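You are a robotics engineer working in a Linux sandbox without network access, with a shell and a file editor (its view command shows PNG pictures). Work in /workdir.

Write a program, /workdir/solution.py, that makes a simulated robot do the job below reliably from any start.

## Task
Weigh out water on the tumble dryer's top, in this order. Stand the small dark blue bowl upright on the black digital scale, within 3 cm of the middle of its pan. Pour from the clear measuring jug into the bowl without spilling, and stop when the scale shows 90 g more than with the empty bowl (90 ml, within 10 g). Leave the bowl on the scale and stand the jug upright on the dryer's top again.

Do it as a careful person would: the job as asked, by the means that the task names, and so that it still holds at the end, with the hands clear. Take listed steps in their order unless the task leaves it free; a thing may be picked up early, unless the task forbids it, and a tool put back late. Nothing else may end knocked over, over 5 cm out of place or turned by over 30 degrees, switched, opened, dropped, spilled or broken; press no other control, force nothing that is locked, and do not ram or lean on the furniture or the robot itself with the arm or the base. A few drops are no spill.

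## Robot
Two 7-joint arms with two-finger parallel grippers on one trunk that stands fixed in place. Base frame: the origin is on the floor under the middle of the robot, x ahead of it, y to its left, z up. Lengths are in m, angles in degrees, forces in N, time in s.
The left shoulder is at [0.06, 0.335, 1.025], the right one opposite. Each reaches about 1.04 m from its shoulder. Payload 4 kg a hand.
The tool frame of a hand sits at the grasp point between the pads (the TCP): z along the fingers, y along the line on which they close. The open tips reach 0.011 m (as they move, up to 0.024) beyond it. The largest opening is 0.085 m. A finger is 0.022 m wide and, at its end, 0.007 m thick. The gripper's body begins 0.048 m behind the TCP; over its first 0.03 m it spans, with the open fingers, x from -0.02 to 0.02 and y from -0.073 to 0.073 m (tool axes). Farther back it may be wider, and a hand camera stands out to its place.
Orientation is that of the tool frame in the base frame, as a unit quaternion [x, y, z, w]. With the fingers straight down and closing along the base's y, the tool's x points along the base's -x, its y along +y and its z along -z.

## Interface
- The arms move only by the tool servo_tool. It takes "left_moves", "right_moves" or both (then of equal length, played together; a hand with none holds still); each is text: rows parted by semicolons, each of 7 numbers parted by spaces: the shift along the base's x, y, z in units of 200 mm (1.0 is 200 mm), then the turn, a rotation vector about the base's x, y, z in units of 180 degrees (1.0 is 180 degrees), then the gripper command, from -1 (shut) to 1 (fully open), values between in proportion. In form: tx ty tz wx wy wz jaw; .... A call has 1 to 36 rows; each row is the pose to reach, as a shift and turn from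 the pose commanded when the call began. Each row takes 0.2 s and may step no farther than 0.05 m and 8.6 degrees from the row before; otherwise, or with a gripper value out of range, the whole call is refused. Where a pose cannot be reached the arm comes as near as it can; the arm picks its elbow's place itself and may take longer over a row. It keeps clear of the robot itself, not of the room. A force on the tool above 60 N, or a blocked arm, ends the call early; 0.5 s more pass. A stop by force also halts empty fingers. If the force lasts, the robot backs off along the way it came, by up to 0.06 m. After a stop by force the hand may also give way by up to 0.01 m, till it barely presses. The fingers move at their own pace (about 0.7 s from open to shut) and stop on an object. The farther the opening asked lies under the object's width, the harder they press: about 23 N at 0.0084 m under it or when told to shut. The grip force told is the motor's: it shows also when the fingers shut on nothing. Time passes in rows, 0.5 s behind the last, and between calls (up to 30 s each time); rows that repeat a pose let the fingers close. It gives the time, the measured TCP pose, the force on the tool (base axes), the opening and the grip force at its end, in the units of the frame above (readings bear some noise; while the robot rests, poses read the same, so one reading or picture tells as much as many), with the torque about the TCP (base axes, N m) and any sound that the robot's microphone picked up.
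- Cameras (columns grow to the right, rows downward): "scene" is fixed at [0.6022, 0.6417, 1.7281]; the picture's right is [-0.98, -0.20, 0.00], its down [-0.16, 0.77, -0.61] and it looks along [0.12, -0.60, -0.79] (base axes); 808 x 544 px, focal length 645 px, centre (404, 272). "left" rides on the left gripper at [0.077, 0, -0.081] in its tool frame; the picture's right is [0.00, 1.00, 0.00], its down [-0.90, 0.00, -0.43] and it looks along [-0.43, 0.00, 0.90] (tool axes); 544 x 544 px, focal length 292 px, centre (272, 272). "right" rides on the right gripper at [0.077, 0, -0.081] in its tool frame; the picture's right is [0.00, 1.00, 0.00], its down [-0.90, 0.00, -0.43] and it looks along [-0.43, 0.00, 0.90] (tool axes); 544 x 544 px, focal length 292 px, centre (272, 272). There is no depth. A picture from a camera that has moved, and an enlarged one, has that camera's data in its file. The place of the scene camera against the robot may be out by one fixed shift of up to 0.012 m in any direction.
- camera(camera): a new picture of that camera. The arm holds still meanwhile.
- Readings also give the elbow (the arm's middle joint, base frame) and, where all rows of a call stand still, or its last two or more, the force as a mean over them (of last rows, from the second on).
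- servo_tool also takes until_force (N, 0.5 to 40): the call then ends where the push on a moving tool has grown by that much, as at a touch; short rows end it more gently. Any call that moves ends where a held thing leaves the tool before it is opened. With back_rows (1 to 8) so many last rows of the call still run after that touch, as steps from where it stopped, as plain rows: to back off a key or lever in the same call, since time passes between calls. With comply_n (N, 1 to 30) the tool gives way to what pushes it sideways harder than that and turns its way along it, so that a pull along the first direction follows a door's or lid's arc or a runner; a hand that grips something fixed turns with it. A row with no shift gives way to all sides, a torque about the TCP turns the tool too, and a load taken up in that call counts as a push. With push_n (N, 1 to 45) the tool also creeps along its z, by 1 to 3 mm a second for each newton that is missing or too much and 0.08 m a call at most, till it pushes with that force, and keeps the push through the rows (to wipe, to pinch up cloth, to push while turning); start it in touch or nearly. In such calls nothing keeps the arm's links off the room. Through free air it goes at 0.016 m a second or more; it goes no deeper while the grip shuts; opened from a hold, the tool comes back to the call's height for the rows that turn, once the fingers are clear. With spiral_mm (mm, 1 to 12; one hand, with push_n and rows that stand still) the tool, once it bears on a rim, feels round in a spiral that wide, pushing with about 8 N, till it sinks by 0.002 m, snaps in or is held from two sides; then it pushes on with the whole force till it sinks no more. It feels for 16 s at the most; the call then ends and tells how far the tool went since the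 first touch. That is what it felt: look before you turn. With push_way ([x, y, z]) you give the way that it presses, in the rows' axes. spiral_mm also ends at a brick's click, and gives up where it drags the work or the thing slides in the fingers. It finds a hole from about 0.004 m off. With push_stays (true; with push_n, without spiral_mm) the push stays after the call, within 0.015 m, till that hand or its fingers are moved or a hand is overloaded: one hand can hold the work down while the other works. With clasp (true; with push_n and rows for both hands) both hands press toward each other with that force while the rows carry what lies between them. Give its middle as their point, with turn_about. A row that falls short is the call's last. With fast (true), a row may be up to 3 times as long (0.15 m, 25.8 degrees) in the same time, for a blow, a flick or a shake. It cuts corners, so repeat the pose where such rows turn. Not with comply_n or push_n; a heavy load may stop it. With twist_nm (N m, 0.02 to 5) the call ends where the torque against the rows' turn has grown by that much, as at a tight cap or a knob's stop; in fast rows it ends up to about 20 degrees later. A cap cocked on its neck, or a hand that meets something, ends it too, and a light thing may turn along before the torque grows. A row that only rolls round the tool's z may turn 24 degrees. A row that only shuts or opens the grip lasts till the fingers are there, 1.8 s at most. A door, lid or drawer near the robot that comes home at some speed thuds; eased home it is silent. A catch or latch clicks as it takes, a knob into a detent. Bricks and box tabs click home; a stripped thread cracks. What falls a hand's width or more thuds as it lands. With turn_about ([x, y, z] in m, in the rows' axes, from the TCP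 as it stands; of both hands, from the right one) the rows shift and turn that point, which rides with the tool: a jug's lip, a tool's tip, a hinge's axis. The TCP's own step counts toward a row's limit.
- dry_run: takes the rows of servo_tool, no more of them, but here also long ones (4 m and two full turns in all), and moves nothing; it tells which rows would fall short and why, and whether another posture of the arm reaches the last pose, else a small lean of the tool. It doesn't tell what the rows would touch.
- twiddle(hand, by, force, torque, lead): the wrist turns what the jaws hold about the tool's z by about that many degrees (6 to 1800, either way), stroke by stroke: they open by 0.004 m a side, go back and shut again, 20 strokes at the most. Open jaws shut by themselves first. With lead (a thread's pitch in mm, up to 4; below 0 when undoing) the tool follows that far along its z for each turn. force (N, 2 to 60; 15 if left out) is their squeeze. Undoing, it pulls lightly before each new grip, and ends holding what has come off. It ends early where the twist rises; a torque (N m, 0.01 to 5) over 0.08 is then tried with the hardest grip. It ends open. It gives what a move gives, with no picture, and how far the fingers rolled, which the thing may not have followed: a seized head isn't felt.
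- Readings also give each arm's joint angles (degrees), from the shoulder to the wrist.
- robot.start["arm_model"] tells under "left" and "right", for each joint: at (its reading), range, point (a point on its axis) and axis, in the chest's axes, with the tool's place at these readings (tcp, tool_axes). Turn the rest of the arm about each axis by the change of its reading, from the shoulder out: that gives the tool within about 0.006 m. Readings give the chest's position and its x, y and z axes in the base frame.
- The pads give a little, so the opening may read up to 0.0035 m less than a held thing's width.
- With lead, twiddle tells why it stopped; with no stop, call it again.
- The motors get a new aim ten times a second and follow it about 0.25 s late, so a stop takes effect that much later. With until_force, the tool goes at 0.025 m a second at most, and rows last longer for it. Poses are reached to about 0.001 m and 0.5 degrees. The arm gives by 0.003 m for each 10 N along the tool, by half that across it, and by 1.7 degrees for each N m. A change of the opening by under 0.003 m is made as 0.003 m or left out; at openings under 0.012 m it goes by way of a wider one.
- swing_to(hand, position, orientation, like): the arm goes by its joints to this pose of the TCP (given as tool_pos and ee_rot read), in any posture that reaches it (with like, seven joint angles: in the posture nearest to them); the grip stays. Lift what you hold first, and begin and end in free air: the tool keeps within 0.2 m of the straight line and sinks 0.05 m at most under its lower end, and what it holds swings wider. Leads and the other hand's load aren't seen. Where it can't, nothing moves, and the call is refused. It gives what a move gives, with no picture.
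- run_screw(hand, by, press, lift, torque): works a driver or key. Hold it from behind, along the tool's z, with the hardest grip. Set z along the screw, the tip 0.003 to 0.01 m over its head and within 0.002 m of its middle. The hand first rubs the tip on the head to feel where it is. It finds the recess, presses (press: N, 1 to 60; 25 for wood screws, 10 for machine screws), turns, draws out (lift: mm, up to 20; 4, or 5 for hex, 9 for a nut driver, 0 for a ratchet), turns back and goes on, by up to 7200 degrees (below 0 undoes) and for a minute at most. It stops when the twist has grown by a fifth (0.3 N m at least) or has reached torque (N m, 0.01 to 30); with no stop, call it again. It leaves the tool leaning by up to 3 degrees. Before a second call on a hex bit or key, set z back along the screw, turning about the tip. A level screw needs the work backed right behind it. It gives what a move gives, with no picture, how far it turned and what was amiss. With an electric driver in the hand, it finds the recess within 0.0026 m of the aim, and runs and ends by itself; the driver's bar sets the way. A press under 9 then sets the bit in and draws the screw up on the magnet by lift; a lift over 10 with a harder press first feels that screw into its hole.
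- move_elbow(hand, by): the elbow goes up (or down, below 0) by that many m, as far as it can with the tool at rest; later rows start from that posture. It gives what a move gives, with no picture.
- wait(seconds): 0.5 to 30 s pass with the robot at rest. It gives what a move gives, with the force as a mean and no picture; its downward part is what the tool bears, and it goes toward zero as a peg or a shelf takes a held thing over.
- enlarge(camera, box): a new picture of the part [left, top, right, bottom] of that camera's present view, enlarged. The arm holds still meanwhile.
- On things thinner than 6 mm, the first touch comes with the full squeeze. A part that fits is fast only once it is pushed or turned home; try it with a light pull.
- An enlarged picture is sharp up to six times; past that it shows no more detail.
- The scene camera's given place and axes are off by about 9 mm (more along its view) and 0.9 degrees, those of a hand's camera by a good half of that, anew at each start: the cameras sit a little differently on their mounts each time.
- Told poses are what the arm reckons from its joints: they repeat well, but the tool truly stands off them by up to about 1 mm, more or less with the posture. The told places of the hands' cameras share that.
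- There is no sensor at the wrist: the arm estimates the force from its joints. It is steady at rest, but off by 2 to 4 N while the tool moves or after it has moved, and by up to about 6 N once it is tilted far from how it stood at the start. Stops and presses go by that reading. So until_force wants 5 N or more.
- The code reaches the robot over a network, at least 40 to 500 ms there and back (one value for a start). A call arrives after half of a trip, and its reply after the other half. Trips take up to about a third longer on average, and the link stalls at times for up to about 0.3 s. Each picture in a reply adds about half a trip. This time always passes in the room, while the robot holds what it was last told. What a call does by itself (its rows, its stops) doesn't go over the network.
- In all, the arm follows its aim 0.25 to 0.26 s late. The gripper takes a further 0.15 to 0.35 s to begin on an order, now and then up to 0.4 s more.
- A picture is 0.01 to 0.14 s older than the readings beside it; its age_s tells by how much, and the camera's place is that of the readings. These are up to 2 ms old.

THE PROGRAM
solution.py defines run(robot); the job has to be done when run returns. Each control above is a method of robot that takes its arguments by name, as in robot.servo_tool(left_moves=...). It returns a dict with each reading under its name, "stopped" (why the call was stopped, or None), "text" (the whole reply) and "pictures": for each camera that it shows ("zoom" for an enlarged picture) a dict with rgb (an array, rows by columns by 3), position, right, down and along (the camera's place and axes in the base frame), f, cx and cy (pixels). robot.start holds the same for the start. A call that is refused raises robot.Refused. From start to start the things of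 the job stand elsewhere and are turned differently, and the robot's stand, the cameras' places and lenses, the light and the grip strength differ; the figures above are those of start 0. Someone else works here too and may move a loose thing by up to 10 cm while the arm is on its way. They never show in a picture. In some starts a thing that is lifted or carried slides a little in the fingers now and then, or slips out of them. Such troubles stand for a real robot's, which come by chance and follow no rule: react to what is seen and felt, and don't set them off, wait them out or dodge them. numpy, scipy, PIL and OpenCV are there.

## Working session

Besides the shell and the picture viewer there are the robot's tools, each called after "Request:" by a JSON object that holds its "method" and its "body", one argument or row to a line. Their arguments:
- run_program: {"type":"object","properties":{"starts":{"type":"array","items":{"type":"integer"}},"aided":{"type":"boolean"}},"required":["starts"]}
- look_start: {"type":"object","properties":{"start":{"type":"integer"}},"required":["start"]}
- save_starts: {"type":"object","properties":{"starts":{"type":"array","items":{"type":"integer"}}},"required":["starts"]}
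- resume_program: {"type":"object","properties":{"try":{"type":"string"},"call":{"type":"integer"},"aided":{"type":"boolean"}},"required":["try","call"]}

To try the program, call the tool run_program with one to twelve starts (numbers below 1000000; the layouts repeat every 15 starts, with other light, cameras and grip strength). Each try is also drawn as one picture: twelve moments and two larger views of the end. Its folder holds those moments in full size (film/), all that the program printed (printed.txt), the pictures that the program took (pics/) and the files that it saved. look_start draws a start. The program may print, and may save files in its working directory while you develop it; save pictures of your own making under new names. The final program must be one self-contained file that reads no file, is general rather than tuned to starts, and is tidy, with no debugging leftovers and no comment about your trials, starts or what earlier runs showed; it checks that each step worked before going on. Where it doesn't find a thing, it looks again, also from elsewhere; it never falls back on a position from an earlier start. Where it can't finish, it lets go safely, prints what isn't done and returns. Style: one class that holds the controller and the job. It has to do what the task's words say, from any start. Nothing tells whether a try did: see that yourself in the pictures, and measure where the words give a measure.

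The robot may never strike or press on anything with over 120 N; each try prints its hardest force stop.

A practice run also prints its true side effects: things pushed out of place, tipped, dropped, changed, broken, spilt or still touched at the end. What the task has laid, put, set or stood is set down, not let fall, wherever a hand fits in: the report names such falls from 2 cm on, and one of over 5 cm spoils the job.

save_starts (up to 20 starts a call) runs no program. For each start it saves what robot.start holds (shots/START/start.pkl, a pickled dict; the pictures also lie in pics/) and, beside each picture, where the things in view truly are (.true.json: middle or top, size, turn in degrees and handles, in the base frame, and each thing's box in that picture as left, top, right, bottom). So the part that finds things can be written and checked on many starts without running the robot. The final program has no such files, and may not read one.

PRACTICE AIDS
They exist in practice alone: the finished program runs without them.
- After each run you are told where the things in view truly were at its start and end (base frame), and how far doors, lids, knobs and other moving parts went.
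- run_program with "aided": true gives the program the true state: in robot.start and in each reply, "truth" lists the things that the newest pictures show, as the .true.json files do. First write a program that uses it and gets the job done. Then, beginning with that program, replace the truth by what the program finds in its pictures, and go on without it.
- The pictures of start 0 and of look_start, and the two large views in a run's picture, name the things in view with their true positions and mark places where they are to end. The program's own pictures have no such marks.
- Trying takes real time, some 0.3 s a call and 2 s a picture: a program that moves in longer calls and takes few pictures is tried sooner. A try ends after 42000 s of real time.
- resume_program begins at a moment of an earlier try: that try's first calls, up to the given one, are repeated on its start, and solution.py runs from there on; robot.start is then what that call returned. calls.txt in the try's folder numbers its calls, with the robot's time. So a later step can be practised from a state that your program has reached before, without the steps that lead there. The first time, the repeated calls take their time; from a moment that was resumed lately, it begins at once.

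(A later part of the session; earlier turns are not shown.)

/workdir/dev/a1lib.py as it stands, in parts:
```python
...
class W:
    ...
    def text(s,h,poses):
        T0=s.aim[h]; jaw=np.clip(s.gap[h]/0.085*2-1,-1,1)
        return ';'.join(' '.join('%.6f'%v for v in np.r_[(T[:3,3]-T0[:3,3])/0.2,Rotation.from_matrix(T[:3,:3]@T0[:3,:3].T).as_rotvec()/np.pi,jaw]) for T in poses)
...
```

Request:
{"method": "run_program", "body": {
  "starts": [112,113,114,115,116,117,118,119,120,121,122,123]
}}

```text
start 112: the program ran to its end; ended at 145 s after 100 calls; force stops 0; side effects: none; picture: runs/023_start112/film.png
truly, at the start (base frame, m): lather bowl middle [0.813, 0.2, 0.871], turned 153.0 degrees; powder scale pan top [0.718, 0.02, 0.868], turned -90.0 degrees; water jug middle [0.664, -0.235, 0.922], turned -16.0 degrees; tumble dryer top top [0.832, 0.0, 0.85], turned -90.0 degrees; powder scale tare button middle [0.614, -0.035, 0.869], slid to -0.0 (shut 0.0, open 0.002); tumble dryer program dial middle [0.533, 0.005, 0.776], turned to 0.0 degrees (shut 0.0, open 315.0); tumble dryer water tank middle [0.615, 0.188, 0.768], slid to 0.0 (shut 0.0, open 0.2); powder scale middle [0.7, 0.02, 0.859], turned -90.0 degrees
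truly, at the end (base frame, m): lather bowl middle [0.722, 0.018, 0.889], turned 169.0 degrees; powder scale pan top [0.718, 0.02, 0.868], turned -90.0 degrees; water jug middle [0.702, -0.206, 0.922], turned -89.0 degrees; tumble dryer top top [0.832, 0.0, 0.85], turned -90.0 degrees; powder scale tare button middle [0.614, -0.035, 0.869], slid to -0.0 (shut 0.0, open 0.002); powder scale middle [0.7, 0.02, 0.859], turned -90.0 degrees; tumble dryer water tank middle [0.615, 0.188, 0.768], slid to 0.0 (shut 0.0, open 0.2); tumble dryer power button middle [0.541, -0.15, 0.76], slid to -0.0 (shut 0.0, open 0.002); kettle switch middle [0.853, -0.177, 0.888], turned to 0.0 degrees (shut 0.0, open 14.0); kettle lid middle [0.951, -0.125, 1.065], turned to -0.0 degrees (shut 0.0, open 82.0); vinegar bowl middle [0.69, -0.46, 0.876], turned -90.0 degrees; tumble dryer program dial middle [0.533, 0.005, 0.776], turned to 0.0 degrees (shut 0.0, open 315.0)
truly, parts that move: powder scale tare button slides from 0 (shut) to 2 (open) mm: -0 at the start, -0 to -0 on the way, -0 at the end; tumble dryer program dial turns from 0 (shut) to 315 (open) degrees: 0 at the start, 0 to 0 on the way, 0 at the end; tumble dryer water tank slides from 0 (shut) to 200 (open) mm: 0 at the start, 0 to 0 on the way, 0 at the end; tumble dryer power button slides from 0 (shut) to 2 (open) mm: -0 at the start, -0 to -0 on the way, -0 at the end; kettle switch turns from 0 (shut) to 14 (open) degrees: 0 at the start, 0 to 0 on the way, 0 at the end; tumble dryer start button slides from 0 (shut) to 2 (open) mm: -0 at the start, -0 to -0 on the way, -0 at the end; kettle lid turns from 0 (shut) to 82 (open) degrees: -0 at the start, -0 to -0 on the way, -0 at the end; cold tap turns from 0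 (shut) to 85 (open) degrees: 0 at the start, 0 to 0 on the way, 0 at the end
Done: the bowl stands on the scale with 89 g of water, and the jug stands on the dryer.

start 113: the program ran to its end; ended at 127 s after 79 calls; force stops 0; side effects: none; picture: runs/023_start113/film.png
truly, at the start (base frame, m): lather bowl middle [0.888, 0.2, 0.871], turned -174.0 degrees; powder scale pan top [0.718, 0.07, 0.868], turned -90.0 degrees; water jug middle [0.758, -0.137, 0.922], turned -77.0 degrees; tumble dryer top top [0.832, 0.05, 0.85], turned -90.0 degrees; powder scale tare button middle [0.614, 0.015, 0.869], slid to -0.0 (shut 0.0, open 0.002); tumble dryer power button middle [0.541, -0.1, 0.76], slid to -0.0 (shut 0.0, open 0.002); tumble dryer start button middle [0.541, -0.205, 0.76], slid to -0.0 (shut 0.0, open 0.002)
truly, at the end (base frame, m): lather bowl middle [0.715, 0.066, 0.889], turned -173.0 degrees; powder scale pan top [0.718, 0.07, 0.868], turned -90.0 degrees; water jug middle [0.76, -0.135, 0.922], turned -75.0 degrees; tumble dryer top top [0.832, 0.05, 0.85], turned -90.0 degrees; powder scale tare button middle [0.614, 0.015, 0.869], slid to -0.0 (shut 0.0, open 0.002); powder scale middle [0.7, 0.07, 0.859], turned -90.0 degrees; vinegar bowl middle [0.69, -0.41, 0.876], turned -90.0 degrees; tumble dryer water tank middle [0.615, 0.238, 0.768], slid to 0.0 (shut 0.0, open 0.2); tumble dryer program dial middle [0.533, 0.055, 0.776], turned to 0.0 degrees (shut 0.0, open 315.0); kettle switch middle [0.853, -0.128, 0.888], turned to 0.0 degrees (shut 0.0, open 14.0); kettle lid middle [0.951, -0.076, 1.065], turned to -0.0 degrees (shut 0.0, open 82.0)
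truly, parts that move: powder scale tare button slides from 0 (shut) to 2 (open) mm: -0 at the start, -0 to -0 on the way, -0 at the end; tumble dryer power button slides from 0 (shut) to 2 (open) mm: -0 at the start, -0 to -0 on the way, -0 at the end; tumble dryer start button slides from 0 (shut) to 2 (open) mm: -0 at the start, -0 to -0 on the way, -0 at the end; tumble dryer water tank slides from 0 (shut) to 200 (open) mm: 0 at the start, 0 to 0 on the way, 0 at the end; tumble dryer program dial turns from 0 (shut) to 315 (open) degrees: 0 at the start, 0 to 0 on the way, 0 at the end; kettle switch turns from 0 (shut) to 14 (open) degrees: 0 at the start, 0 to 0 on the way, 0 at the end; kettle lid turns from 0 (shut) to 82 (open) degrees: -0 at the start, -0 to -0 on the way, -0 at the end; cold tap turns from 0 (shut) to 85 (open) degrees: 0 at the start, 0 to 0 on the way, 0 at the end
Done: the bowl stands on the scale with 87 g of water, and the jug stands on the dryer.

start 114: the program ran to its end; ended at 190 s after 119 calls; force stops 0; side effects: none; picture: runs/023_start114/film.png
truly, at the start (base frame, m): lather bowl middle [0.798, 0.288, 0.871], turned 146.0 degrees; powder scale pan top [0.768, 0.07, 0.868], turned -90.0 degrees; water jug middle [0.774, -0.133, 0.922], turned 101.0 degrees; tumble dryer top top [0.882, 0.05, 0.85], turned -90.0 degrees; powder scale tare button middle [0.664, 0.015, 0.869], slid to -0.0 (shut 0.0, open 0.002); tumble dryer power button middle [0.591, -0.1, 0.76], slid to -0.0 (shut 0.0, open 0.002); tumble dryer program dial middle [0.583, 0.055, 0.776], turned to 0.0 degrees (shut 0.0, open 315.0)
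truly, at the end (base frame, m): lather bowl middle [0.776, 0.067, 0.889], turned 149.0 degrees; powder scale pan top [0.768, 0.07, 0.868], turned -90.0 degrees; water jug middle [0.754, -0.154, 0.922], turned -88.0 degrees; tumble dryer top top [0.882, 0.05, 0.85], turned -90.0 degrees; powder scale tare button middle [0.664, 0.015, 0.869], slid to -0.0 (shut 0.0, open 0.002); powder scale middle [0.75, 0.07, 0.859], turned -90.0 degrees; tumble dryer program dial middle [0.583, 0.055, 0.776], turned to 0.0 degrees (shut 0.0, open 315.0); vinegar bowl middle [0.74, -0.41, 0.876], turned -90.0 degrees; tumble dryer water tank middle [0.665, 0.238, 0.768], slid to 0.0 (shut 0.0, open 0.2)
truly, parts that move: powder scale tare button slides from 0 (shut) to 2 (open) mm: -0 at the start, -0 to -0 on the way, -0 at the end; tumble dryer power button slides from 0 (shut) to 2 (open) mm: -0 at the start, -0 to -0 on the way, -0 at the end; tumble dryer program dial turns from 0 (shut) to 315 (open) degrees: 0 at the start, 0 to 0 on the way, 0 at the end; tumble dryer water tank slides from 0 (shut) to 200 (open) mm: 0 at the start, 0 to 0 on the way, 0 at the end; tumble dryer start button slides from 0 (shut) to 2 (open) mm: -0 at the start, -0 to -0 on the way, -0 at the end; kettle switch turns from 0 (shut) to 14 (open) degrees: 0 at the start, 0 to 0 on the way, 0 at the end; kettle lid turns from 0 (shut) to 82 (open) degrees: -0 at the start, -0 to -0 on the way, -0 at the end; washing machine soap drawer slides from 0 (shut) to 200 (open) mm: 0 at the start, 0 to 0 on the way, 0 at the end
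Done: the bowl stands on the scale with 92 g of water, and the jug stands on the dryer.

start 115: the program ran to its end; ended at 164 s after 102 calls; force stops 0; side effects: none; picture: runs/023_start115/film.png
truly, at the start (base frame, m): lather bowl middle [0.981, 0.244, 0.871], turned 141.0 degrees; powder scale pan top [0.818, 0.02, 0.868], turned -90.0 degrees; water jug middle [0.83, -0.209, 0.922], turned -137.0 degrees; tumble dryer top top [0.932, 0.0, 0.85], turned -90.0 degrees
truly, at the end (base frame, m): lather bowl middle [0.819, 0.019, 0.889], turned 140.0 degrees; powder scale pan top [0.818, 0.02, 0.868], turned -90.0 degrees; water jug middle [0.8, -0.201, 0.922], turned -87.0 degrees; tumble dryer top top [0.932, 0.0, 0.85], turned -90.0 degrees; powder scale tare button middle [0.714, -0.035, 0.869], slid to -0.0 (shut 0.0, open 0.002); tumble dryer start button middle [0.641, -0.255, 0.76], slid to -0.0 (shut 0.0, open 0.002); powder scale middle [0.8, 0.02, 0.859], turned -90.0 degrees; tumble dryer water tank middle [0.715, 0.188, 0.768], slid to 0.0 (shut 0.0, open 0.2); tumble dryer program dial middle [0.633, 0.005, 0.776], turned to 0.0 degrees (shut 0.0, open 315.0)
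truly, parts that move: powder scale tare button slides from 0 (shut) to 2 (open) mm: -0 at the start, -0 to -0 on the way, -0 at the end; tumble dryer water tank slides from 0 (shut) to 200 (open) mm: 0 at the start, 0 to 0 on the way, 0 at the end; tumble dryer program dial turns from 0 (shut) to 315 (open) degrees: 0 at the start, 0 to 0 on the way, 0 at the end; tumble dryer power button slides from 0 (shut) to 2 (open) mm: -0 at the start, -0 to -0 on the way, -0 at the end; tumble dryer start button slides from 0 (shut) to 2 (open) mm: -0 at the start, -0 to -0 on the way, -0 at the end; kettle lid turns from 0 (shut) to 82 (open) degrees: -0 at the start, -0 to -0 on the way, -0 at the end; kettle switch turns from 0 (shut) to 14 (open) degrees: 0 at the start, 0 to 0 on the way, 0 at the end; washing machine soap drawer slides from 0 (shut) to 200 (open) mm: 0 at the start, 0 to 0 on the way, 0 at the end
Done: the bowl stands on the scale with 90 g of water, and the jug stands on the dryer.

start 116: the program ran to its end; ended at 182 s after 119 calls; force stops 0; side effects: none; picture: runs/023_start116/film.png
truly, at the start (base frame, m): lather bowl middle [0.859, 0.218, 0.871], turned -175.0 degrees; powder scale pan top [0.768, 0.07, 0.868], turned -90.0 degrees; water jug middle [0.749, -0.139, 0.922], turned 73.0 degrees; tumble dryer top top [0.882, 0.05, 0.85], turned -90.0 degrees
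truly, at the end (base frame, m): lather bowl middle [0.773, 0.068, 0.889], turned -171.0 degrees; powder scale pan top [0.768, 0.07, 0.868], turned -90.0 degrees; water jug middle [0.748, -0.155, 0.922], turned -91.0 degrees; tumble dryer top top [0.882, 0.05, 0.85], turned -90.0 degrees; powder scale tare button middle [0.664, 0.015, 0.869], slid to -0.0 (shut 0.0, open 0.002); powder scale middle [0.75, 0.07, 0.859], turned -90.0 degrees; tumble dryer start button middle [0.591, -0.205, 0.76], slid to -0.0 (shut 0.0, open 0.002); tumble dryer program dial middle [0.583, 0.055, 0.776], turned to 0.0 degrees (shut 0.0, open 315.0); vinegar bowl middle [0.74, -0.41, 0.876], turned -90.0 degrees; tumble dryer water tank middle [0.665, 0.238, 0.768], slid to 0.0 (shut 0.0, open 0.2)
truly, parts that move: powder scale tare button slides from 0 (shut) to 2 (open) mm: -0 at the start, -0 to -0 on the way, -0 at the end; tumble dryer program dial turns from 0 (shut) to 315 (open) degrees: 0 at the start, 0 to 0 on the way, 0 at the end; tumble dryer water tank slides from 0 (shut) to 200 (open) mm: 0 at the start, 0 to 0 on the way, 0 at the end; tumble dryer start button slides from 0 (shut) to 2 (open) mm: -0 at the start, -0 to -0 on the way, -0 at the end; tumble dryer power button slides from 0 (shut) to 2 (open) mm: -0 at the start, -0 to -0 on the way, -0 at the end; kettle lid turns from 0 (shut) to 82 (open) degrees: -0 at the start, -0 to -0 on the way, -0 at the end; kettle switch turns from 0 (shut) to 14 (open) degrees: 0 at the start, 0 to 0 on the way, 0 at the end; washing machine soap drawer slides from 0 (shut) to 200 (open) mm: 0 at the start, 0 to 0 on the way, 0 at the end
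Done: the bowl stands on the scale with 91 g of water, and the jug stands on the dryer.

start 117: the program ran to its end; ended at 223 s after 119 calls; force stops 0; side effects: none; picture: runs/023_start117/film.png
truly, at the start (base frame, m): lather bowl middle [0.938, 0.156, 0.871], turned 145.0 degrees; powder scale pan top [0.768, 0.02, 0.868], turned -90.0 degrees; water jug middle [0.762, -0.222, 0.922], turned 82.0 degrees; tumble dryer top top [0.882, 0.0, 0.85], turned -90.0 degrees; powder scale tare button middle [0.664, -0.035, 0.869], slid to -0.0 (shut 0.0, open 0.002); tumble dryer program dial middle [0.583, 0.005, 0.776], turned to 0.0 degrees (shut 0.0, open 315.0); tumble dryer water tank middle [0.665, 0.188, 0.768], slid to 0.0 (shut 0.0, open 0.2)
truly, at the end (base frame, m): lather bowl middle [0.767, 0.022, 0.889], turned 146.0 degrees; powder scale pan top [0.768, 0.02, 0.868], turned -90.0 degrees; water jug middle [0.758, -0.197, 0.922], turned -72.0 degrees; tumble dryer top top [0.882, 0.0, 0.85], turned -90.0 degrees; powder scale tare button middle [0.664, -0.035, 0.869], slid to -0.0 (shut 0.0, open 0.002); powder scale middle [0.75, 0.02, 0.859], turned -90.0 degrees; tumble dryer water tank middle [0.665, 0.188, 0.768], slid to 0.0 (shut 0.0, open 0.2); tumble dryer program dial middle [0.583, 0.005, 0.776], turned to 0.0 degrees (shut 0.0, open 315.0)
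truly, parts that move: powder scale tare button slides from 0 (shut) to 2 (open) mm: -0 at the start, -0 to -0 on the way, -0 at the end; tumble dryer program dial turns from 0 (shut) to 315 (open) degrees: 0 at the start, 0 to 0 on the way, 0 at the end; tumble dryer water tank slides from 0 (shut) to 200 (open) mm: 0 at the start, 0 to 0 on the way, 0 at the end; tumble dryer power button slides from 0 (shut) to 2 (open) mm: -0 at the start, -0 to -0 on the way, -0 at the end; tumble dryer start button slides from 0 (shut) to 2 (open) mm: -0 at the start, -0 to -0 on the way, -0 at the end; kettle lid turns from 0 (shut) to 82 (open) degrees: -0 at the start, -0 to -0 on the way, -0 at the end; kettle switch turns from 0 (shut) to 14 (open) degrees: 0 at the start, 0 to 0 on the way, 0 at the end; cold tap turns from 0 (shut) to 85 (open) degrees: 0 at the start, 0 to 0 on the way, 0 at the end
Done: the bowl stands on the scale with 86 g of water, and the jug stands on the dryer.

start 118: the program ran to its end; ended at 165 s after 100 calls; force stops 0; side effects: none; picture: runs/023_start118/film.png
truly, at the start (base frame, m): lather bowl middle [0.858, 0.247, 0.871], turned -118.0 degrees; powder scale pan top [0.768, 0.02, 0.868], turned -90.0 degrees; water jug middle [0.676, -0.19, 0.922], turned 154.0 degrees; tumble dryer top top [0.882, 0.0, 0.85], turned -90.0 degrees
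truly, at the end (base frame, m): lather bowl middle [0.775, 0.02, 0.889], turned -112.0 degrees; powder scale pan top [0.768, 0.02, 0.868], turned -90.0 degrees; water jug middle [0.753, -0.201, 0.922], turned -103.0 degrees; tumble dryer top top [0.882, 0.0, 0.85], turned -90.0 degrees; powder scale tare button middle [0.664, -0.035, 0.869], slid to -0.0 (shut 0.0, open 0.002); powder scale middle [0.75, 0.02, 0.859], turned -90.0 degrees; tumble dryer power button middle [0.591, -0.15, 0.76], slid to -0.0 (shut 0.0, open 0.002); tumble dryer water tank middle [0.665, 0.188, 0.768], slid to 0.0 (shut 0.0, open 0.2); tumble dryer program dial middle [0.583, 0.005, 0.776], turned to 0.0 degrees (shut 0.0, open 315.0)
truly, parts that move: powder scale tare button slides from 0 (shut) to 2 (open) mm: -0 at the start, -0 to -0 on the way, -0 at the end; tumble dryer water tank slides from 0 (shut) to 200 (open) mm: 0 at the start, 0 to 0 on the way, 0 at the end; tumble dryer program dial turns from 0 (shut) to 315 (open) degrees: 0 at the start, 0 to 0 on the way, 0 at the end; tumble dryer power button slides from 0 (shut) to 2 (open) mm: -0 at the start, -0 to -0 on the way, -0 at the end; tumble dryer start button slides from 0 (shut) to 2 (open) mm: -0 at the start, -0 to -0 on the way, -0 at the end; cold tap turns from 0 (shut) to 85 (open) degrees: 0 at the start, 0 to 0 on the way, 0 at the end; tap spout turns from 0 (shut) to 60 (open) degrees: 0 at the start, 0 to 0 on the way, 0 at the end; kettle switch turns from 0 (shut) to 14 (open) degrees: 0 at the start, 0 to 0 on the way, 0 at the end
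Done: the bowl stands on the scale with 91 g of water, and the jug stands on the dryer.

start 119: the program ran to its end; ended at 133 s after 82 calls; force stops 0; side effects: none; picture: runs/023_start119/film.png
truly, at the start (base frame, m): lather bowl middle [0.985, 0.159, 0.871], turned -9.0 degrees; powder scale pan top [0.768, 0.07, 0.868], turned -90.0 degrees; water jug middle [0.801, -0.182, 0.922], turned -89.0 degrees; tumble dryer top top [0.882, 0.05, 0.85], turned -90.0 degrees; powder scale tare button middle [0.664, 0.015, 0.869], slid to -0.0 (shut 0.0, open 0.002); tumble dryer power button middle [0.591, -0.1, 0.76], slid to -0.0 (shut 0.0, open 0.002); tumble dryer start button middle [0.591, -0.205, 0.76], slid to -0.0 (shut 0.0, open 0.002); tumble dryer program dial middle [0.583, 0.055, 0.776], turned to 0.0 degrees (shut 0.0, open 315.0); tumble dryer water tank middle [0.665, 0.238, 0.768], slid to 0.0 (shut 0.0, open 0.2); powder scale middle [0.75, 0.07, 0.859], turned -90.0 degrees
truly, at the end (base frame, m): lather bowl middle [0.767, 0.066, 0.889], turned -3.0 degrees; powder scale pan top [0.768, 0.07, 0.868], turned -90.0 degrees; water jug middle [0.801, -0.178, 0.922], turned -89.0 degrees; tumble dryer top top [0.882, 0.05, 0.85], turned -90.0 degrees; powder scale tare button middle [0.664, 0.015, 0.869], slid to -0.0 (shut 0.0, open 0.002); powder scale middle [0.75, 0.07, 0.859], turned -90.0 degrees; tumble dryer program dial middle [0.583, 0.055, 0.776], turned to 0.0 degrees (shut 0.0, open 315.0); vinegar bowl middle [0.74, -0.41, 0.876], turned -90.0 degrees; tumble dryer water tank middle [0.665, 0.238, 0.768], slid to 0.0 (shut 0.0, open 0.2)
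truly, parts that move: powder scale tare button slides from 0 (shut) to 2 (open) mm: -0 at the start, -0 to -0 on the way, -0 at the end; tumble dryer power button slides from 0 (shut) to 2 (open) mm: -0 at the start, -0 to -0 on the way, -0 at the end; tumble dryer start button slides from 0 (shut) to 2 (open) mm: -0 at the start, -0 to -0 on the way, -0 at the end; tumble dryer program dial turns from 0 (shut) to 315 (open) degrees: 0 at the start, 0 to 0 on the way, 0 at the end; tumble dryer water tank slides from 0 (shut) to 200 (open) mm: 0 at the start, 0 to 0 on the way, 0 at the end; kettle lid turns from 0 (shut) to 82 (open) degrees: -0 at the start, -0 to -0 on the way, -0 at the end; kettle switch turns from 0 (shut) to 14 (open) degrees: 0 at the start, 0 to 0 on the way, 0 at the end; cold tap turns from 0 (shut) to 85 (open) degrees: 0 at the start, 0 to 0 on the way, 0 at the end
Done: the bowl stands on the scale with 87 g of water, and the jug stands on the dryer.

start 120: the program ran to its end; ended at 216 s after 148 calls; force stops 0; side effects: none; picture: runs/023_start120/film.png
truly, at the start (base frame, m): lather bowl middle [0.884, 0.25, 0.871], turned -145.0 degrees; powder scale pan top [0.768, 0.07, 0.868], turned -90.0 degrees; water jug middle [0.741, -0.163, 0.922], turned 62.0 degrees; tumble dryer top top [0.882, 0.05, 0.85], turned -90.0 degrees
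truly, at the end (base frame, m): lather bowl middle [0.773, 0.068, 0.889], turned -142.0 degrees; powder scale pan top [0.768, 0.07, 0.868], turned -90.0 degrees; water jug middle [0.751, -0.151, 0.922], turned -88.0 degrees; tumble dryer top top [0.882, 0.05, 0.85], turned -90.0 degrees; powder scale tare button middle [0.664, 0.015, 0.869], slid to -0.0 (shut 0.0, open 0.002); powder scale middle [0.75, 0.07, 0.859], turned -90.0 degrees; tumble dryer start button middle [0.591, -0.205, 0.76], slid to -0.0 (shut 0.0, open 0.002); tumble dryer program dial middle [0.583, 0.055, 0.776], turned to 0.0 degrees (shut 0.0, open 315.0); vinegar bowl middle [0.74, -0.41, 0.876], turned -90.0 degrees; tumble dryer water tank middle [0.665, 0.238, 0.768], slid to 0.0 (shut 0.0, open 0.2)
truly, parts that move: powder scale tare button slides from 0 (shut) to 2 (open) mm: -0 at the start, -0 to -0 on the way, -0 at the end; tumble dryer program dial turns from 0 (shut) to 315 (open) degrees: 0 at the start, 0 to 0 on the way, 0 at the end; tumble dryer water tank slides from 0 (shut) to 200 (open) mm: 0 at the start, 0 to 0 on the way, 0 at the end; tumble dryer start button slides from 0 (shut) to 2 (open) mm: -0 at the start, -0 to -0 on the way, -0 at the end; tumble dryer power button slides from 0 (shut) to 2 (open) mm: -0 at the start, -0 to -0 on the way, -0 at the end; kettle lid turns from 0 (shut) to 82 (open) degrees: -0 at the start, -0 to -0 on the way, -0 at the end; kettle switch turns from 0 (shut) to 14 (open) degrees: 0 at the start, 0 to 0 on the way, 0 at the end; cold tap turns from 0 (shut) to 85 (open) degrees: 0 at the start, 0 to 0 on the way, 0 at the end
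Done: the bowl stands on the scale with 90 g of water, and the jug stands on the dryer.

start 121: the program ran to its end; ended at 133 s after 85 calls; force stops 0; side effects: none; picture: runs/023_start121/film.png
truly, at the start (base frame, m): lather bowl middle [0.695, 0.184, 0.871], turned -60.0 degrees; powder scale pan top [0.768, 0.02, 0.868], turned -90.0 degrees; water jug middle [0.686, -0.235, 0.922], turned -84.0 degrees; tumble dryer top top [0.882, 0.0, 0.85], turned -90.0 degrees; powder scale tare button middle [0.664, -0.035, 0.869], slid to -0.0 (shut 0.0, open 0.002)
truly, at the end (base frame, m): lather bowl middle [0.774, 0.02, 0.889], turned -46.0 degrees; powder scale pan top [0.768, 0.02, 0.868], turned -90.0 degrees; water jug middle [0.682, -0.23, 0.922], turned -79.0 degrees; tumble dryer top top [0.882, 0.0, 0.85], turned -90.0 degrees; powder scale tare button middle [0.664, -0.035, 0.869], slid to -0.0 (shut 0.0, open 0.002); powder scale middle [0.75, 0.02, 0.859], turned -90.0 degrees; tumble dryer water tank middle [0.665, 0.188, 0.768], slid to 0.0 (shut 0.0, open 0.2); tumble dryer program dial middle [0.583, 0.005, 0.776], turned to 0.0 degrees (shut 0.0, open 315.0)
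truly, parts that move: powder scale tare button slides from 0 (shut) to 2 (open) mm: -0 at the start, -0 to -0 on the way, -0 at the end; tumble dryer water tank slides from 0 (shut) to 200 (open) mm: 0 at the start, 0 to 0 on the way, 0 at the end; tumble dryer program dial turns from 0 (shut) to 315 (open) degrees: 0 at the start, 0 to 0 on the way, 0 at the end; tumble dryer power button slides from 0 (shut) to 2 (open) mm: -0 at the start, -0 to -0 on the way, -0 at the end; tumble dryer start button slides from 0 (shut) to 2 (open) mm: -0 at the start, -0 to -0 on the way, -0 at the end; kettle switch turns from 0 (shut) to 14 (open) degrees: 0 at the start, 0 to 0 on the way, 0 at the end; kettle lid turns from 0 (shut) to 82 (open) degrees: -0 at the start, -0 to -0 on the way, -0 at the end; washing machine soap drawer slides from 0 (shut) to 200 (open) mm: 0 at the start, 0 to 0 on the way, 0 at the end
Done: the bowl stands on the scale with 90 g of water, and the jug stands on the dryer.

start 122: the program ran to its end; ended at 218 s after 117 calls; force stops 0; side effects: none; picture: runs/023_start122/film.png
truly, at the start (base frame, m): lather bowl middle [0.674, 0.222, 0.871], turned 96.0 degrees; powder scale pan top [0.768, 0.07, 0.868], turned -90.0 degrees; water jug middle [0.711, -0.179, 0.922], turned 94.0 degrees; tumble dryer top top [0.882, 0.05, 0.85], turned -90.0 degrees
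truly, at the end (base frame, m): lather bowl middle [0.779, 0.066, 0.889], turned 100.0 degrees; powder scale pan top [0.768, 0.07, 0.868], turned -90.0 degrees; water jug middle [0.753, -0.155, 0.922], turned -90.0 degrees; tumble dryer top top [0.882, 0.05, 0.85], turned -90.0 degrees; powder scale tare button middle [0.664, 0.015, 0.869], slid to -0.0 (shut 0.0, open 0.002); powder scale middle [0.75, 0.07, 0.859], turned -90.0 degrees; tumble dryer program dial middle [0.583, 0.055, 0.776], turned to 0.0 degrees (shut 0.0, open 315.0); tumble dryer power button middle [0.591, -0.1, 0.76], slid to -0.0 (shut 0.0, open 0.002); vinegar bowl middle [0.74, -0.41, 0.876], turned -90.0 degrees; tumble dryer water tank middle [0.665, 0.238, 0.768], slid to 0.0 (shut 0.0, open 0.2)
truly, parts that move: powder scale tare button slides from 0 (shut) to 2 (open) mm: -0 at the start, -0 to -0 on the way, -0 at the end; tumble dryer program dial turns from 0 (shut) to 315 (open) degrees: 0 at the start, 0 to 0 on the way, 0 at the end; tumble dryer water tank slides from 0 (shut) to 200 (open) mm: 0 at the start, 0 to 0 on the way, 0 at the end; tumble dryer start button slides from 0 (shut) to 2 (open) mm: -0 at the start, -0 to -0 on the way, -0 at the end; tumble dryer power button slides from 0 (shut) to 2 (open) mm: -0 at the start, -0 to -0 on the way, -0 at the end; kettle switch turns from 0 (shut) to 14 (open) degrees: 0 at the start, 0 to 0 on the way, 0 at the end; kettle lid turns from 0 (shut) to 82 (open) degrees: -0 at the start, -0 to -0 on the way, -0 at the end; washing machine soap drawer slides from 0 (shut) to 200 (open) mm: 0 at the start, 0 to 0 on the way, 0 at the end
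Done: the bowl stands on the scale with 90 g of water, and the jug stands on the dryer.

start 123: the program ran to its end; ended at 175 s after 102 calls; force stops 0; side effects: none; picture: runs/023_start123/film.png
truly, at the start (base frame, m): lather bowl middle [0.859, 0.158, 0.871], turned 59.0 degrees; powder scale pan top [0.768, -0.03, 0.868], turned -90.0 degrees; water jug middle [0.766, -0.252, 0.922], turned -167.0 degrees; tumble dryer top top [0.882, -0.05, 0.85], turned -90.0 degrees; powder scale tare button middle [0.664, -0.085, 0.869], slid to -0.0 (shut 0.0, open 0.002); tumble dryer power button middle [0.591, -0.2, 0.76], slid to -0.0 (shut 0.0, open 0.002); tumble dryer program dial middle [0.583, -0.045, 0.776], turned to 0.0 degrees (shut 0.0, open 315.0); tumble dryer start button middle [0.591, -0.305, 0.76], slid to -0.0 (shut 0.0, open 0.002); tumble dryer water tank middle [0.665, 0.138, 0.768], slid to 0.0 (shut 0.0, open 0.2)
truly, at the end (base frame, m): lather bowl middle [0.77, -0.033, 0.889], turned 59.0 degrees; powder scale pan top [0.768, -0.03, 0.868], turned -90.0 degrees; water jug middle [0.747, -0.253, 0.922], turned -87.0 degrees; tumble dryer top top [0.882, -0.05, 0.85], turned -90.0 degrees; powder scale tare button middle [0.664, -0.085, 0.869], slid to -0.0 (shut 0.0, open 0.002); powder scale middle [0.75, -0.03, 0.859], turned -90.0 degrees; tumble dryer power button middle [0.591, -0.2, 0.76], slid to -0.0 (shut 0.0, open 0.002); tumble dryer program dial middle [0.583, -0.045, 0.776], turned to 0.0 degrees (shut 0.0, open 315.0); tumble dryer water tank middle [0.665, 0.138, 0.768], slid to 0.0 (shut 0.0, open 0.2); tumble dryer start button middle [0.591, -0.305, 0.76], slid to -0.0 (shut 0.0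, open 0.002)
truly, parts that move: powder scale tare button slides from 0 (shut) to 2 (open) mm: -0 at the start, -0 to -0 on the way, -0 at the end; tumble dryer power button slides from 0 (shut) to 2 (open) mm: -0 at the start, -0 to -0 on the way, -0 at the end; tumble dryer program dial turns from 0 (shut) to 315 (open) degrees: 0 at the start, 0 to 0 on the way, 0 at the end; tumble dryer start button slides from 0 (shut) to 2 (open) mm: -0 at the start, -0 to -0 on the way, -0 at the end; tumble dryer water tank slides from 0 (shut) to 200 (open) mm: 0 at the start, 0 to 0 on the way, 0 at the end; kettle lid turns from 0 (shut) to 82 (open) degrees: -0 at the start, -0 to -0 on the way, -0 at the end; cold tap turns from 0 (shut) to 85 (open) degrees: 0 at the start, 0 to 0 on the way, 0 at the end; kettle switch turns from 0 (shut) to 14 (open) degrees: 0 at the start, 0 to 0 on the way, 0 at the end
Done: the bowl stands on the scale with 88 g of water, and the jug stands on the dryer.
```

```bash
cd /workdir && cmp solution.py dev/final.py && echo same && ls runs/023_start112 runs/023_start112/film && ls runs/023_start112/pics | head -100 | tr '\n' ' ' && echo && tail -30 runs/023_start112/calls.txt | cut -c1-160
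```

```text
same
runs/023_start112:
calls.txt
film
film.png
pics
printed.txt
solution.py

runs/023_start112/film:
00_0s.png
01_20s.png
02_33s.png
03_45s.png
04_62s.png
05_75s.png
06_80s.png
07_91s.png
08_101s.png
09_115s.png
10_133s.png
11_145s.png
000_left.json 000_left.png 000_right.json 000_right.png 000_scene.json 000_scene.png 003_left.json 003_left.png 006_right.json 006_right.png 007_left.json 007_left.png 008_zoom.json 008_zoom.png 009_zoom.json 009_zoom.png 012_left.json 012_left.png 014_left.json 014_left.png 019_right.json 019_right.png 020_zoom.json 020_zoom.png 021_zoom.json 021_zoom.png 032_left.json 032_left.png 033_zoom.json 033_zoom.png 034_zoom.json 034_zoom.png 035_right.json 035_right.png 037_right.json 037_right.png 038_zoom.json 038_zoom.png 041_right.json 041_right.png 056_right.json 056_right.png 058_right.json 058_right.png 059_zoom.json 059_zoom.png 065_right.json 065_right.png 070_left.json 070_left.png 071_zoom.json 071_zoom.png 072_zoom.json 072_zoom.png 078_left.json 078_left.png 079_zoom.json 079_zoom.png 081_zoom.json 081_zoom.png 083_left.json 083_left.png 084_zoom.json 084_zoom.png 085_zoom.json 085_zoom.png 088_left.json 088_left.png 089_zoom.json 089_zoom.png 090_zoom.json 090_zoom.png 092_left.json 092_left.png 093_zoom.json 093_zoom.png 094_zoom.json 094_zoom.png 097_left.json 097_left.png 098_zoom.json 098_zoom.png 099_zoom.json 099_zoom.png 113_right.json 113_right.png 115_right.json 115_right.png 116_zoom.json 116_zoom.png 118_left.json 118_left.png 119_zoom.json 119_zoom.png 120_zoom.json 120_zoom.png 
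71 108.6 s servo_tool
72 108.7 s camera
73 108.8 s enlarge
74 108.9 s enlarge
75 112.0 s servo_tool
76 112.0 s camera
77 112.2 s enlarge
78 112.3 s enlarge
79 115.3 s servo_tool
80 115.4 s camera
81 115.5 s enlarge
82 115.7 s enlarge
83 117.9 s servo_tool
84 120.7 s servo_tool
85 122.4 s servo_tool
86 125.1 s servo_tool
87 127.0 s servo_tool
88 128.2 s servo_tool
89 132.5 s swing_to
90 134.6 s servo_tool
91 136.8 s servo_tool
92 140.2 s swing_to
93 140.2 s camera
94 142.1 s servo_tool
95 142.1 s camera
96 142.7 s enlarge
97 144.3 s swing_to
98 144.3 s camera
99 144.4 s enlarge
100 144.6 s enlarge
```

View /workdir/runs/023_start117/film.png

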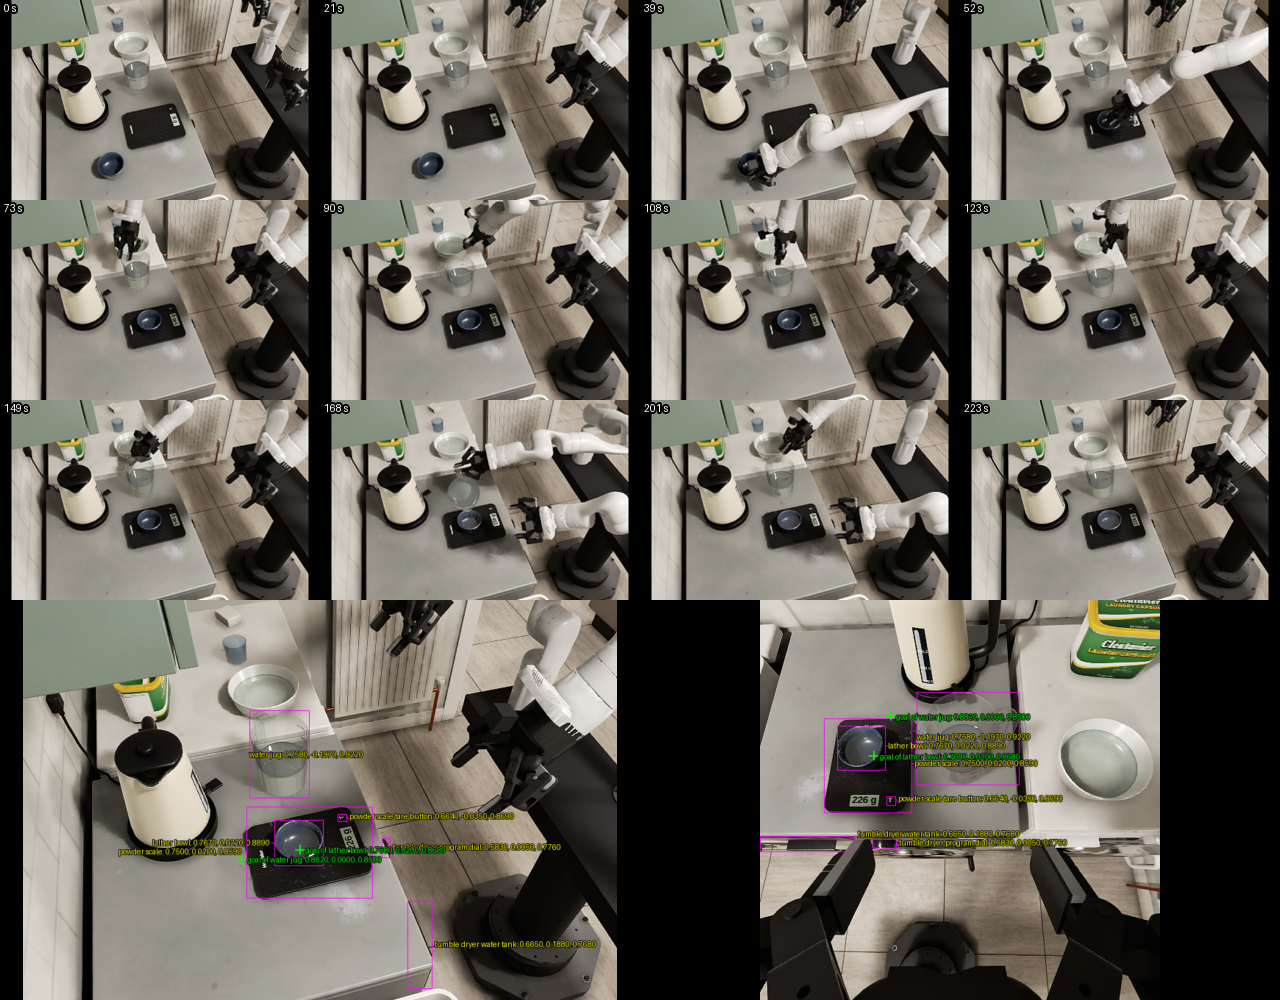

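```bash
cd /workdir && cat > dev/endcheck.py <<'EOF'
import sys, glob, os, re
import numpy as np
from PIL import Image, ImageDraw
run = sys.argv[1]
dirs = sorted(glob.glob('runs/%s_start*' % run))
W = 210
sheet = Image.new('RGB', (W * 6, W * ((len(dirs) + 1) // 2)))
for i, d in enumerate(dirs):
    pics = sorted(glob.glob(d + '/pics/*.png'), key=lambda p: int(os.path.basename(p).split('_')[0]))
    names = [os.path.basename(p).split('_')[1][:-4] for p in pics]
    # groups: a hand picture followed by its zooms
    groups = []
    for p, n in zip(pics[3:], names[3:]):
        if n == 'zoom':
            groups[-1][2].append(p)
        else:
            groups.append((n, p, []))
    weigh = [g for g in groups if g[0] == 'left' and len(g[2]) >= 2]
    first_jug = next(k for k, g in enumerate(groups) if g[0] == 'right' and len(g[2]) == 1)
    tare = [g for g in groups[:first_jug] if g[0] == 'left' and len(g[2]) >= 2][-1]
    last = weigh[-1]
    full = Image.open(last[1]).crop((122, 120, 422, 420))
    for j, im in enumerate([Image.open(tare[2][-1]), Image.open(last[2][-1]), full]):
        im = im.convert('RGB').resize((W, W))
        ImageDraw.Draw(im).text((3, 3), d.split('start')[1] + ' ' + ['empty', 'end', 'end view'][j], fill=(255, 255, 0))
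        sheet.paste(im, (W * (3 * (i % 2) + j), W * (i // 2)))
sheet.save('dev/endcheck_%s.png' % run)
ends = Image.new('RGB', (4 * 400, 3 * 330))
for i, d in enumerate(dirs):
    im = Image.open(sorted(glob.glob(d + '/film/*.png'))[-1]).convert('RGB')
    w, h = im.size
    im = im.crop((int(w * .1), 0, int(w * .1 + h * 400 / 330), h)).resize((400, 330))
    ImageDraw.Draw(im).text((3, 3), d.split('start')[1], fill=(255, 255, 0))
    ends.paste(im, (400 * (i % 4), 330 * (i // 4)))
ends.save('dev/ends_%s.png' % run)
EOF
python dev/endcheck.py 023 && for d in runs/023_start*; do echo "$d: $(cat $d/printed.txt)"; done; cat runs/023_start120/calls.txt | awk '{printf "%s:%s:%s ", $1,$2,$4}'; echo; python - <<'EOF'
import numpy as np
b={112:(.722,.018,.718,.02),113:(.715,.066,.718,.07),114:(.776,.067,.768,.07),115:(.819,.019,.818,.02),116:(.773,.068,.768,.07),117:(.767,.022,.768,.02),118:(.775,.02,.768,.02),119:(.767,.066,.768,.07),120:(.773,.068,.768,.07),121:(.774,.02,.768,.02),122:(.779,.066,.768,.07),123:(.77,-.033,.768,-.03)}
print({k:round(1000*np.hypot(v[0]-v[2],v[1]-v[3]),1) for k,v in b.items()})
EOF
```

```text
runs/023_start112: Done: the bowl stands on the scale with 89 g of water, and the jug stands on the dryer.
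runs/023_start113: Done: the bowl stands on the scale with 87 g of water, and the jug stands on the dryer.
runs/023_start114: Done: the bowl stands on the scale with 92 g of water, and the jug stands on the dryer.
runs/023_start115: Done: the bowl stands on the scale with 90 g of water, and the jug stands on the dryer.
runs/023_start116: Done: the bowl stands on the scale with 91 g of water, and the jug stands on the dryer.
runs/023_start117: Done: the bowl stands on the scale with 86 g of water, and the jug stands on the dryer.
runs/023_start118: Done: the bowl stands on the scale with 91 g of water, and the jug stands on the dryer.
runs/023_start119: Done: the bowl stands on the scale with 87 g of water, and the jug stands on the dryer.
runs/023_start120: Done: the bowl stands on the scale with 90 g of water, and the jug stands on the dryer.
runs/023_start121: Done: the bowl stands on the scale with 90 g of water, and the jug stands on the dryer.
runs/023_start122: Done: the bowl stands on the scale with 90 g of water, and the jug stands on the dryer.
runs/023_start123: Done: the bowl stands on the scale with 88 g of water, and the jug stands on the dryer.
1:10.1:swing_to 2:10.2:camera 3:20.1:swing_to 4:20.2:camera 5:20.6:camera 6:20.8:enlarge 7:21.0:enlarge 8:21.5:dry_run 9:24.8:servo_tool 10:24.9:camera 11:25.8:servo_tool 12:26.0:camera 13:27.3:servo_tool 14:27.4:camera 15:30.0:servo_tool 16:32.0:servo_tool 17:33.8:servo_tool 18:35.5:servo_tool 19:37.2:servo_tool 20:39.3:servo_tool 21:43.3:swing_to 22:43.4:camera 23:43.7:enlarge 24:43.9:enlarge 25:44.4:dry_run 26:47.0:servo_tool 27:47.2:camera 28:48.5:servo_tool 29:48.7:camera 30:51.2:servo_tool 31:53.2:servo_tool 32:54.7:servo_tool 33:54.8:camera 34:55.1:enlarge 35:55.3:enlarge 36:58.2:servo_tool 37:60.2:servo_tool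 38:62.2:servo_tool 39:63.9:servo_tool 40:65.3:servo_tool 41:67.5:servo_tool 42:70.8:swing_to 43:71.0:camera 44:71.2:enlarge 45:71.5:enlarge 46:71.9:camera 47:75.2:servo_tool 48:75.4:camera 49:76.0:enlarge 50:77.0:servo_tool 51:77.1:camera 52:77.9:enlarge 53:78.9:servo_tool 54:79.0:camera 55:79.7:enlarge 56:80.6:servo_tool 57:80.8:camera 58:81.4:enlarge 59:84.2:swing_to 60:84.3:camera 61:86.1:servo_tool 62:86.3:camera 63:87.0:enlarge 64:87.3:dry_run 65:89.5:servo_tool 66:89.7:camera 67:92.8:servo_tool 68:94.9:servo_tool 69:96.3:servo_tool 70:102.4:servo_tool 71:104.2:servo_tool 72:106.9:servo_tool 73:108.5:servo_tool 74:109.5:servo_tool 75:111.8:servo_tool 76:115.1:swing_to 77:115.2:camera 78:117.7:servo_tool 79:117.8:camera 80:118.4:enlarge 81:118.8:dry_run 82:120.5:servo_tool 83:120.6:camera 84:123.7:servo_tool 85:125.8:servo_tool 86:127.2:servo_tool 87:131.2:servo_tool 88:133.0:servo_tool 89:135.8:servo_tool 90:137.4:servo_tool 91:138.4:servo_tool 92:140.7:servo_tool 93:144.5:swing_to 94:144.6:camera 95:147.1:servo_tool 96:147.2:camera 97:147.8:enlarge 98:149.7:swing_to 99:152.7:swing_to 100:154.4:servo_tool 101:154.5:camera 102:158.4:servo_tool 103:160.2:servo_tool 104:162.5:servo_tool 105:162.6:camera 106:162.9:enlarge 107:163.1:enlarge 108:163.4:dry_run 109:166.2:servo_tool 110:168.2:servo_tool 111:170.6:servo_tool 112:170.7:camera 113:171.0:enlarge 114:171.2:enlarge 115:174.6:servo_tool 116:174.7:camera 117:175.0:enlarge 118:175.2:enlarge 119:178.6:servo_tool 120:178.7:camera 121:179.0:enlarge 122:179.2:enlarge 123:182.4:servo_tool 124:182.5:camera 125:182.8:enlarge 126:183.0:enlarge 127:186.3:servo_tool 128:186.4:camera 129:186.7:enlarge 130:186.9:enlarge 131:189.3:servo_tool 132:192.5:servo_tool 133:194.4:servo_tool 134:196.3:servo_tool 135:198.3:servo_tool 136:199.7:servo_tool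 137:203.5:swing_to 138:204.8:servo_tool 139:206.8:servo_tool 140:210.2:swing_to 141:210.3:camera 142:212.7:servo_tool 143:212.8:camera 144:213.4:enlarge 145:215.3:swing_to 146:215.5:camera 147:215.7:enlarge 148:216.0:enlarge 
{112: np.float64(4.5), 113: np.float64(5.0), 114: np.float64(8.5), 115: np.float64(1.4), 116: np.float64(5.4), 117: np.float64(2.2), 118: np.float64(7.0), 119: np.float64(4.1), 120: np.float64(5.4), 121: np.float64(6.0), 122: np.float64(11.7), 123: np.float64(3.6)}
```

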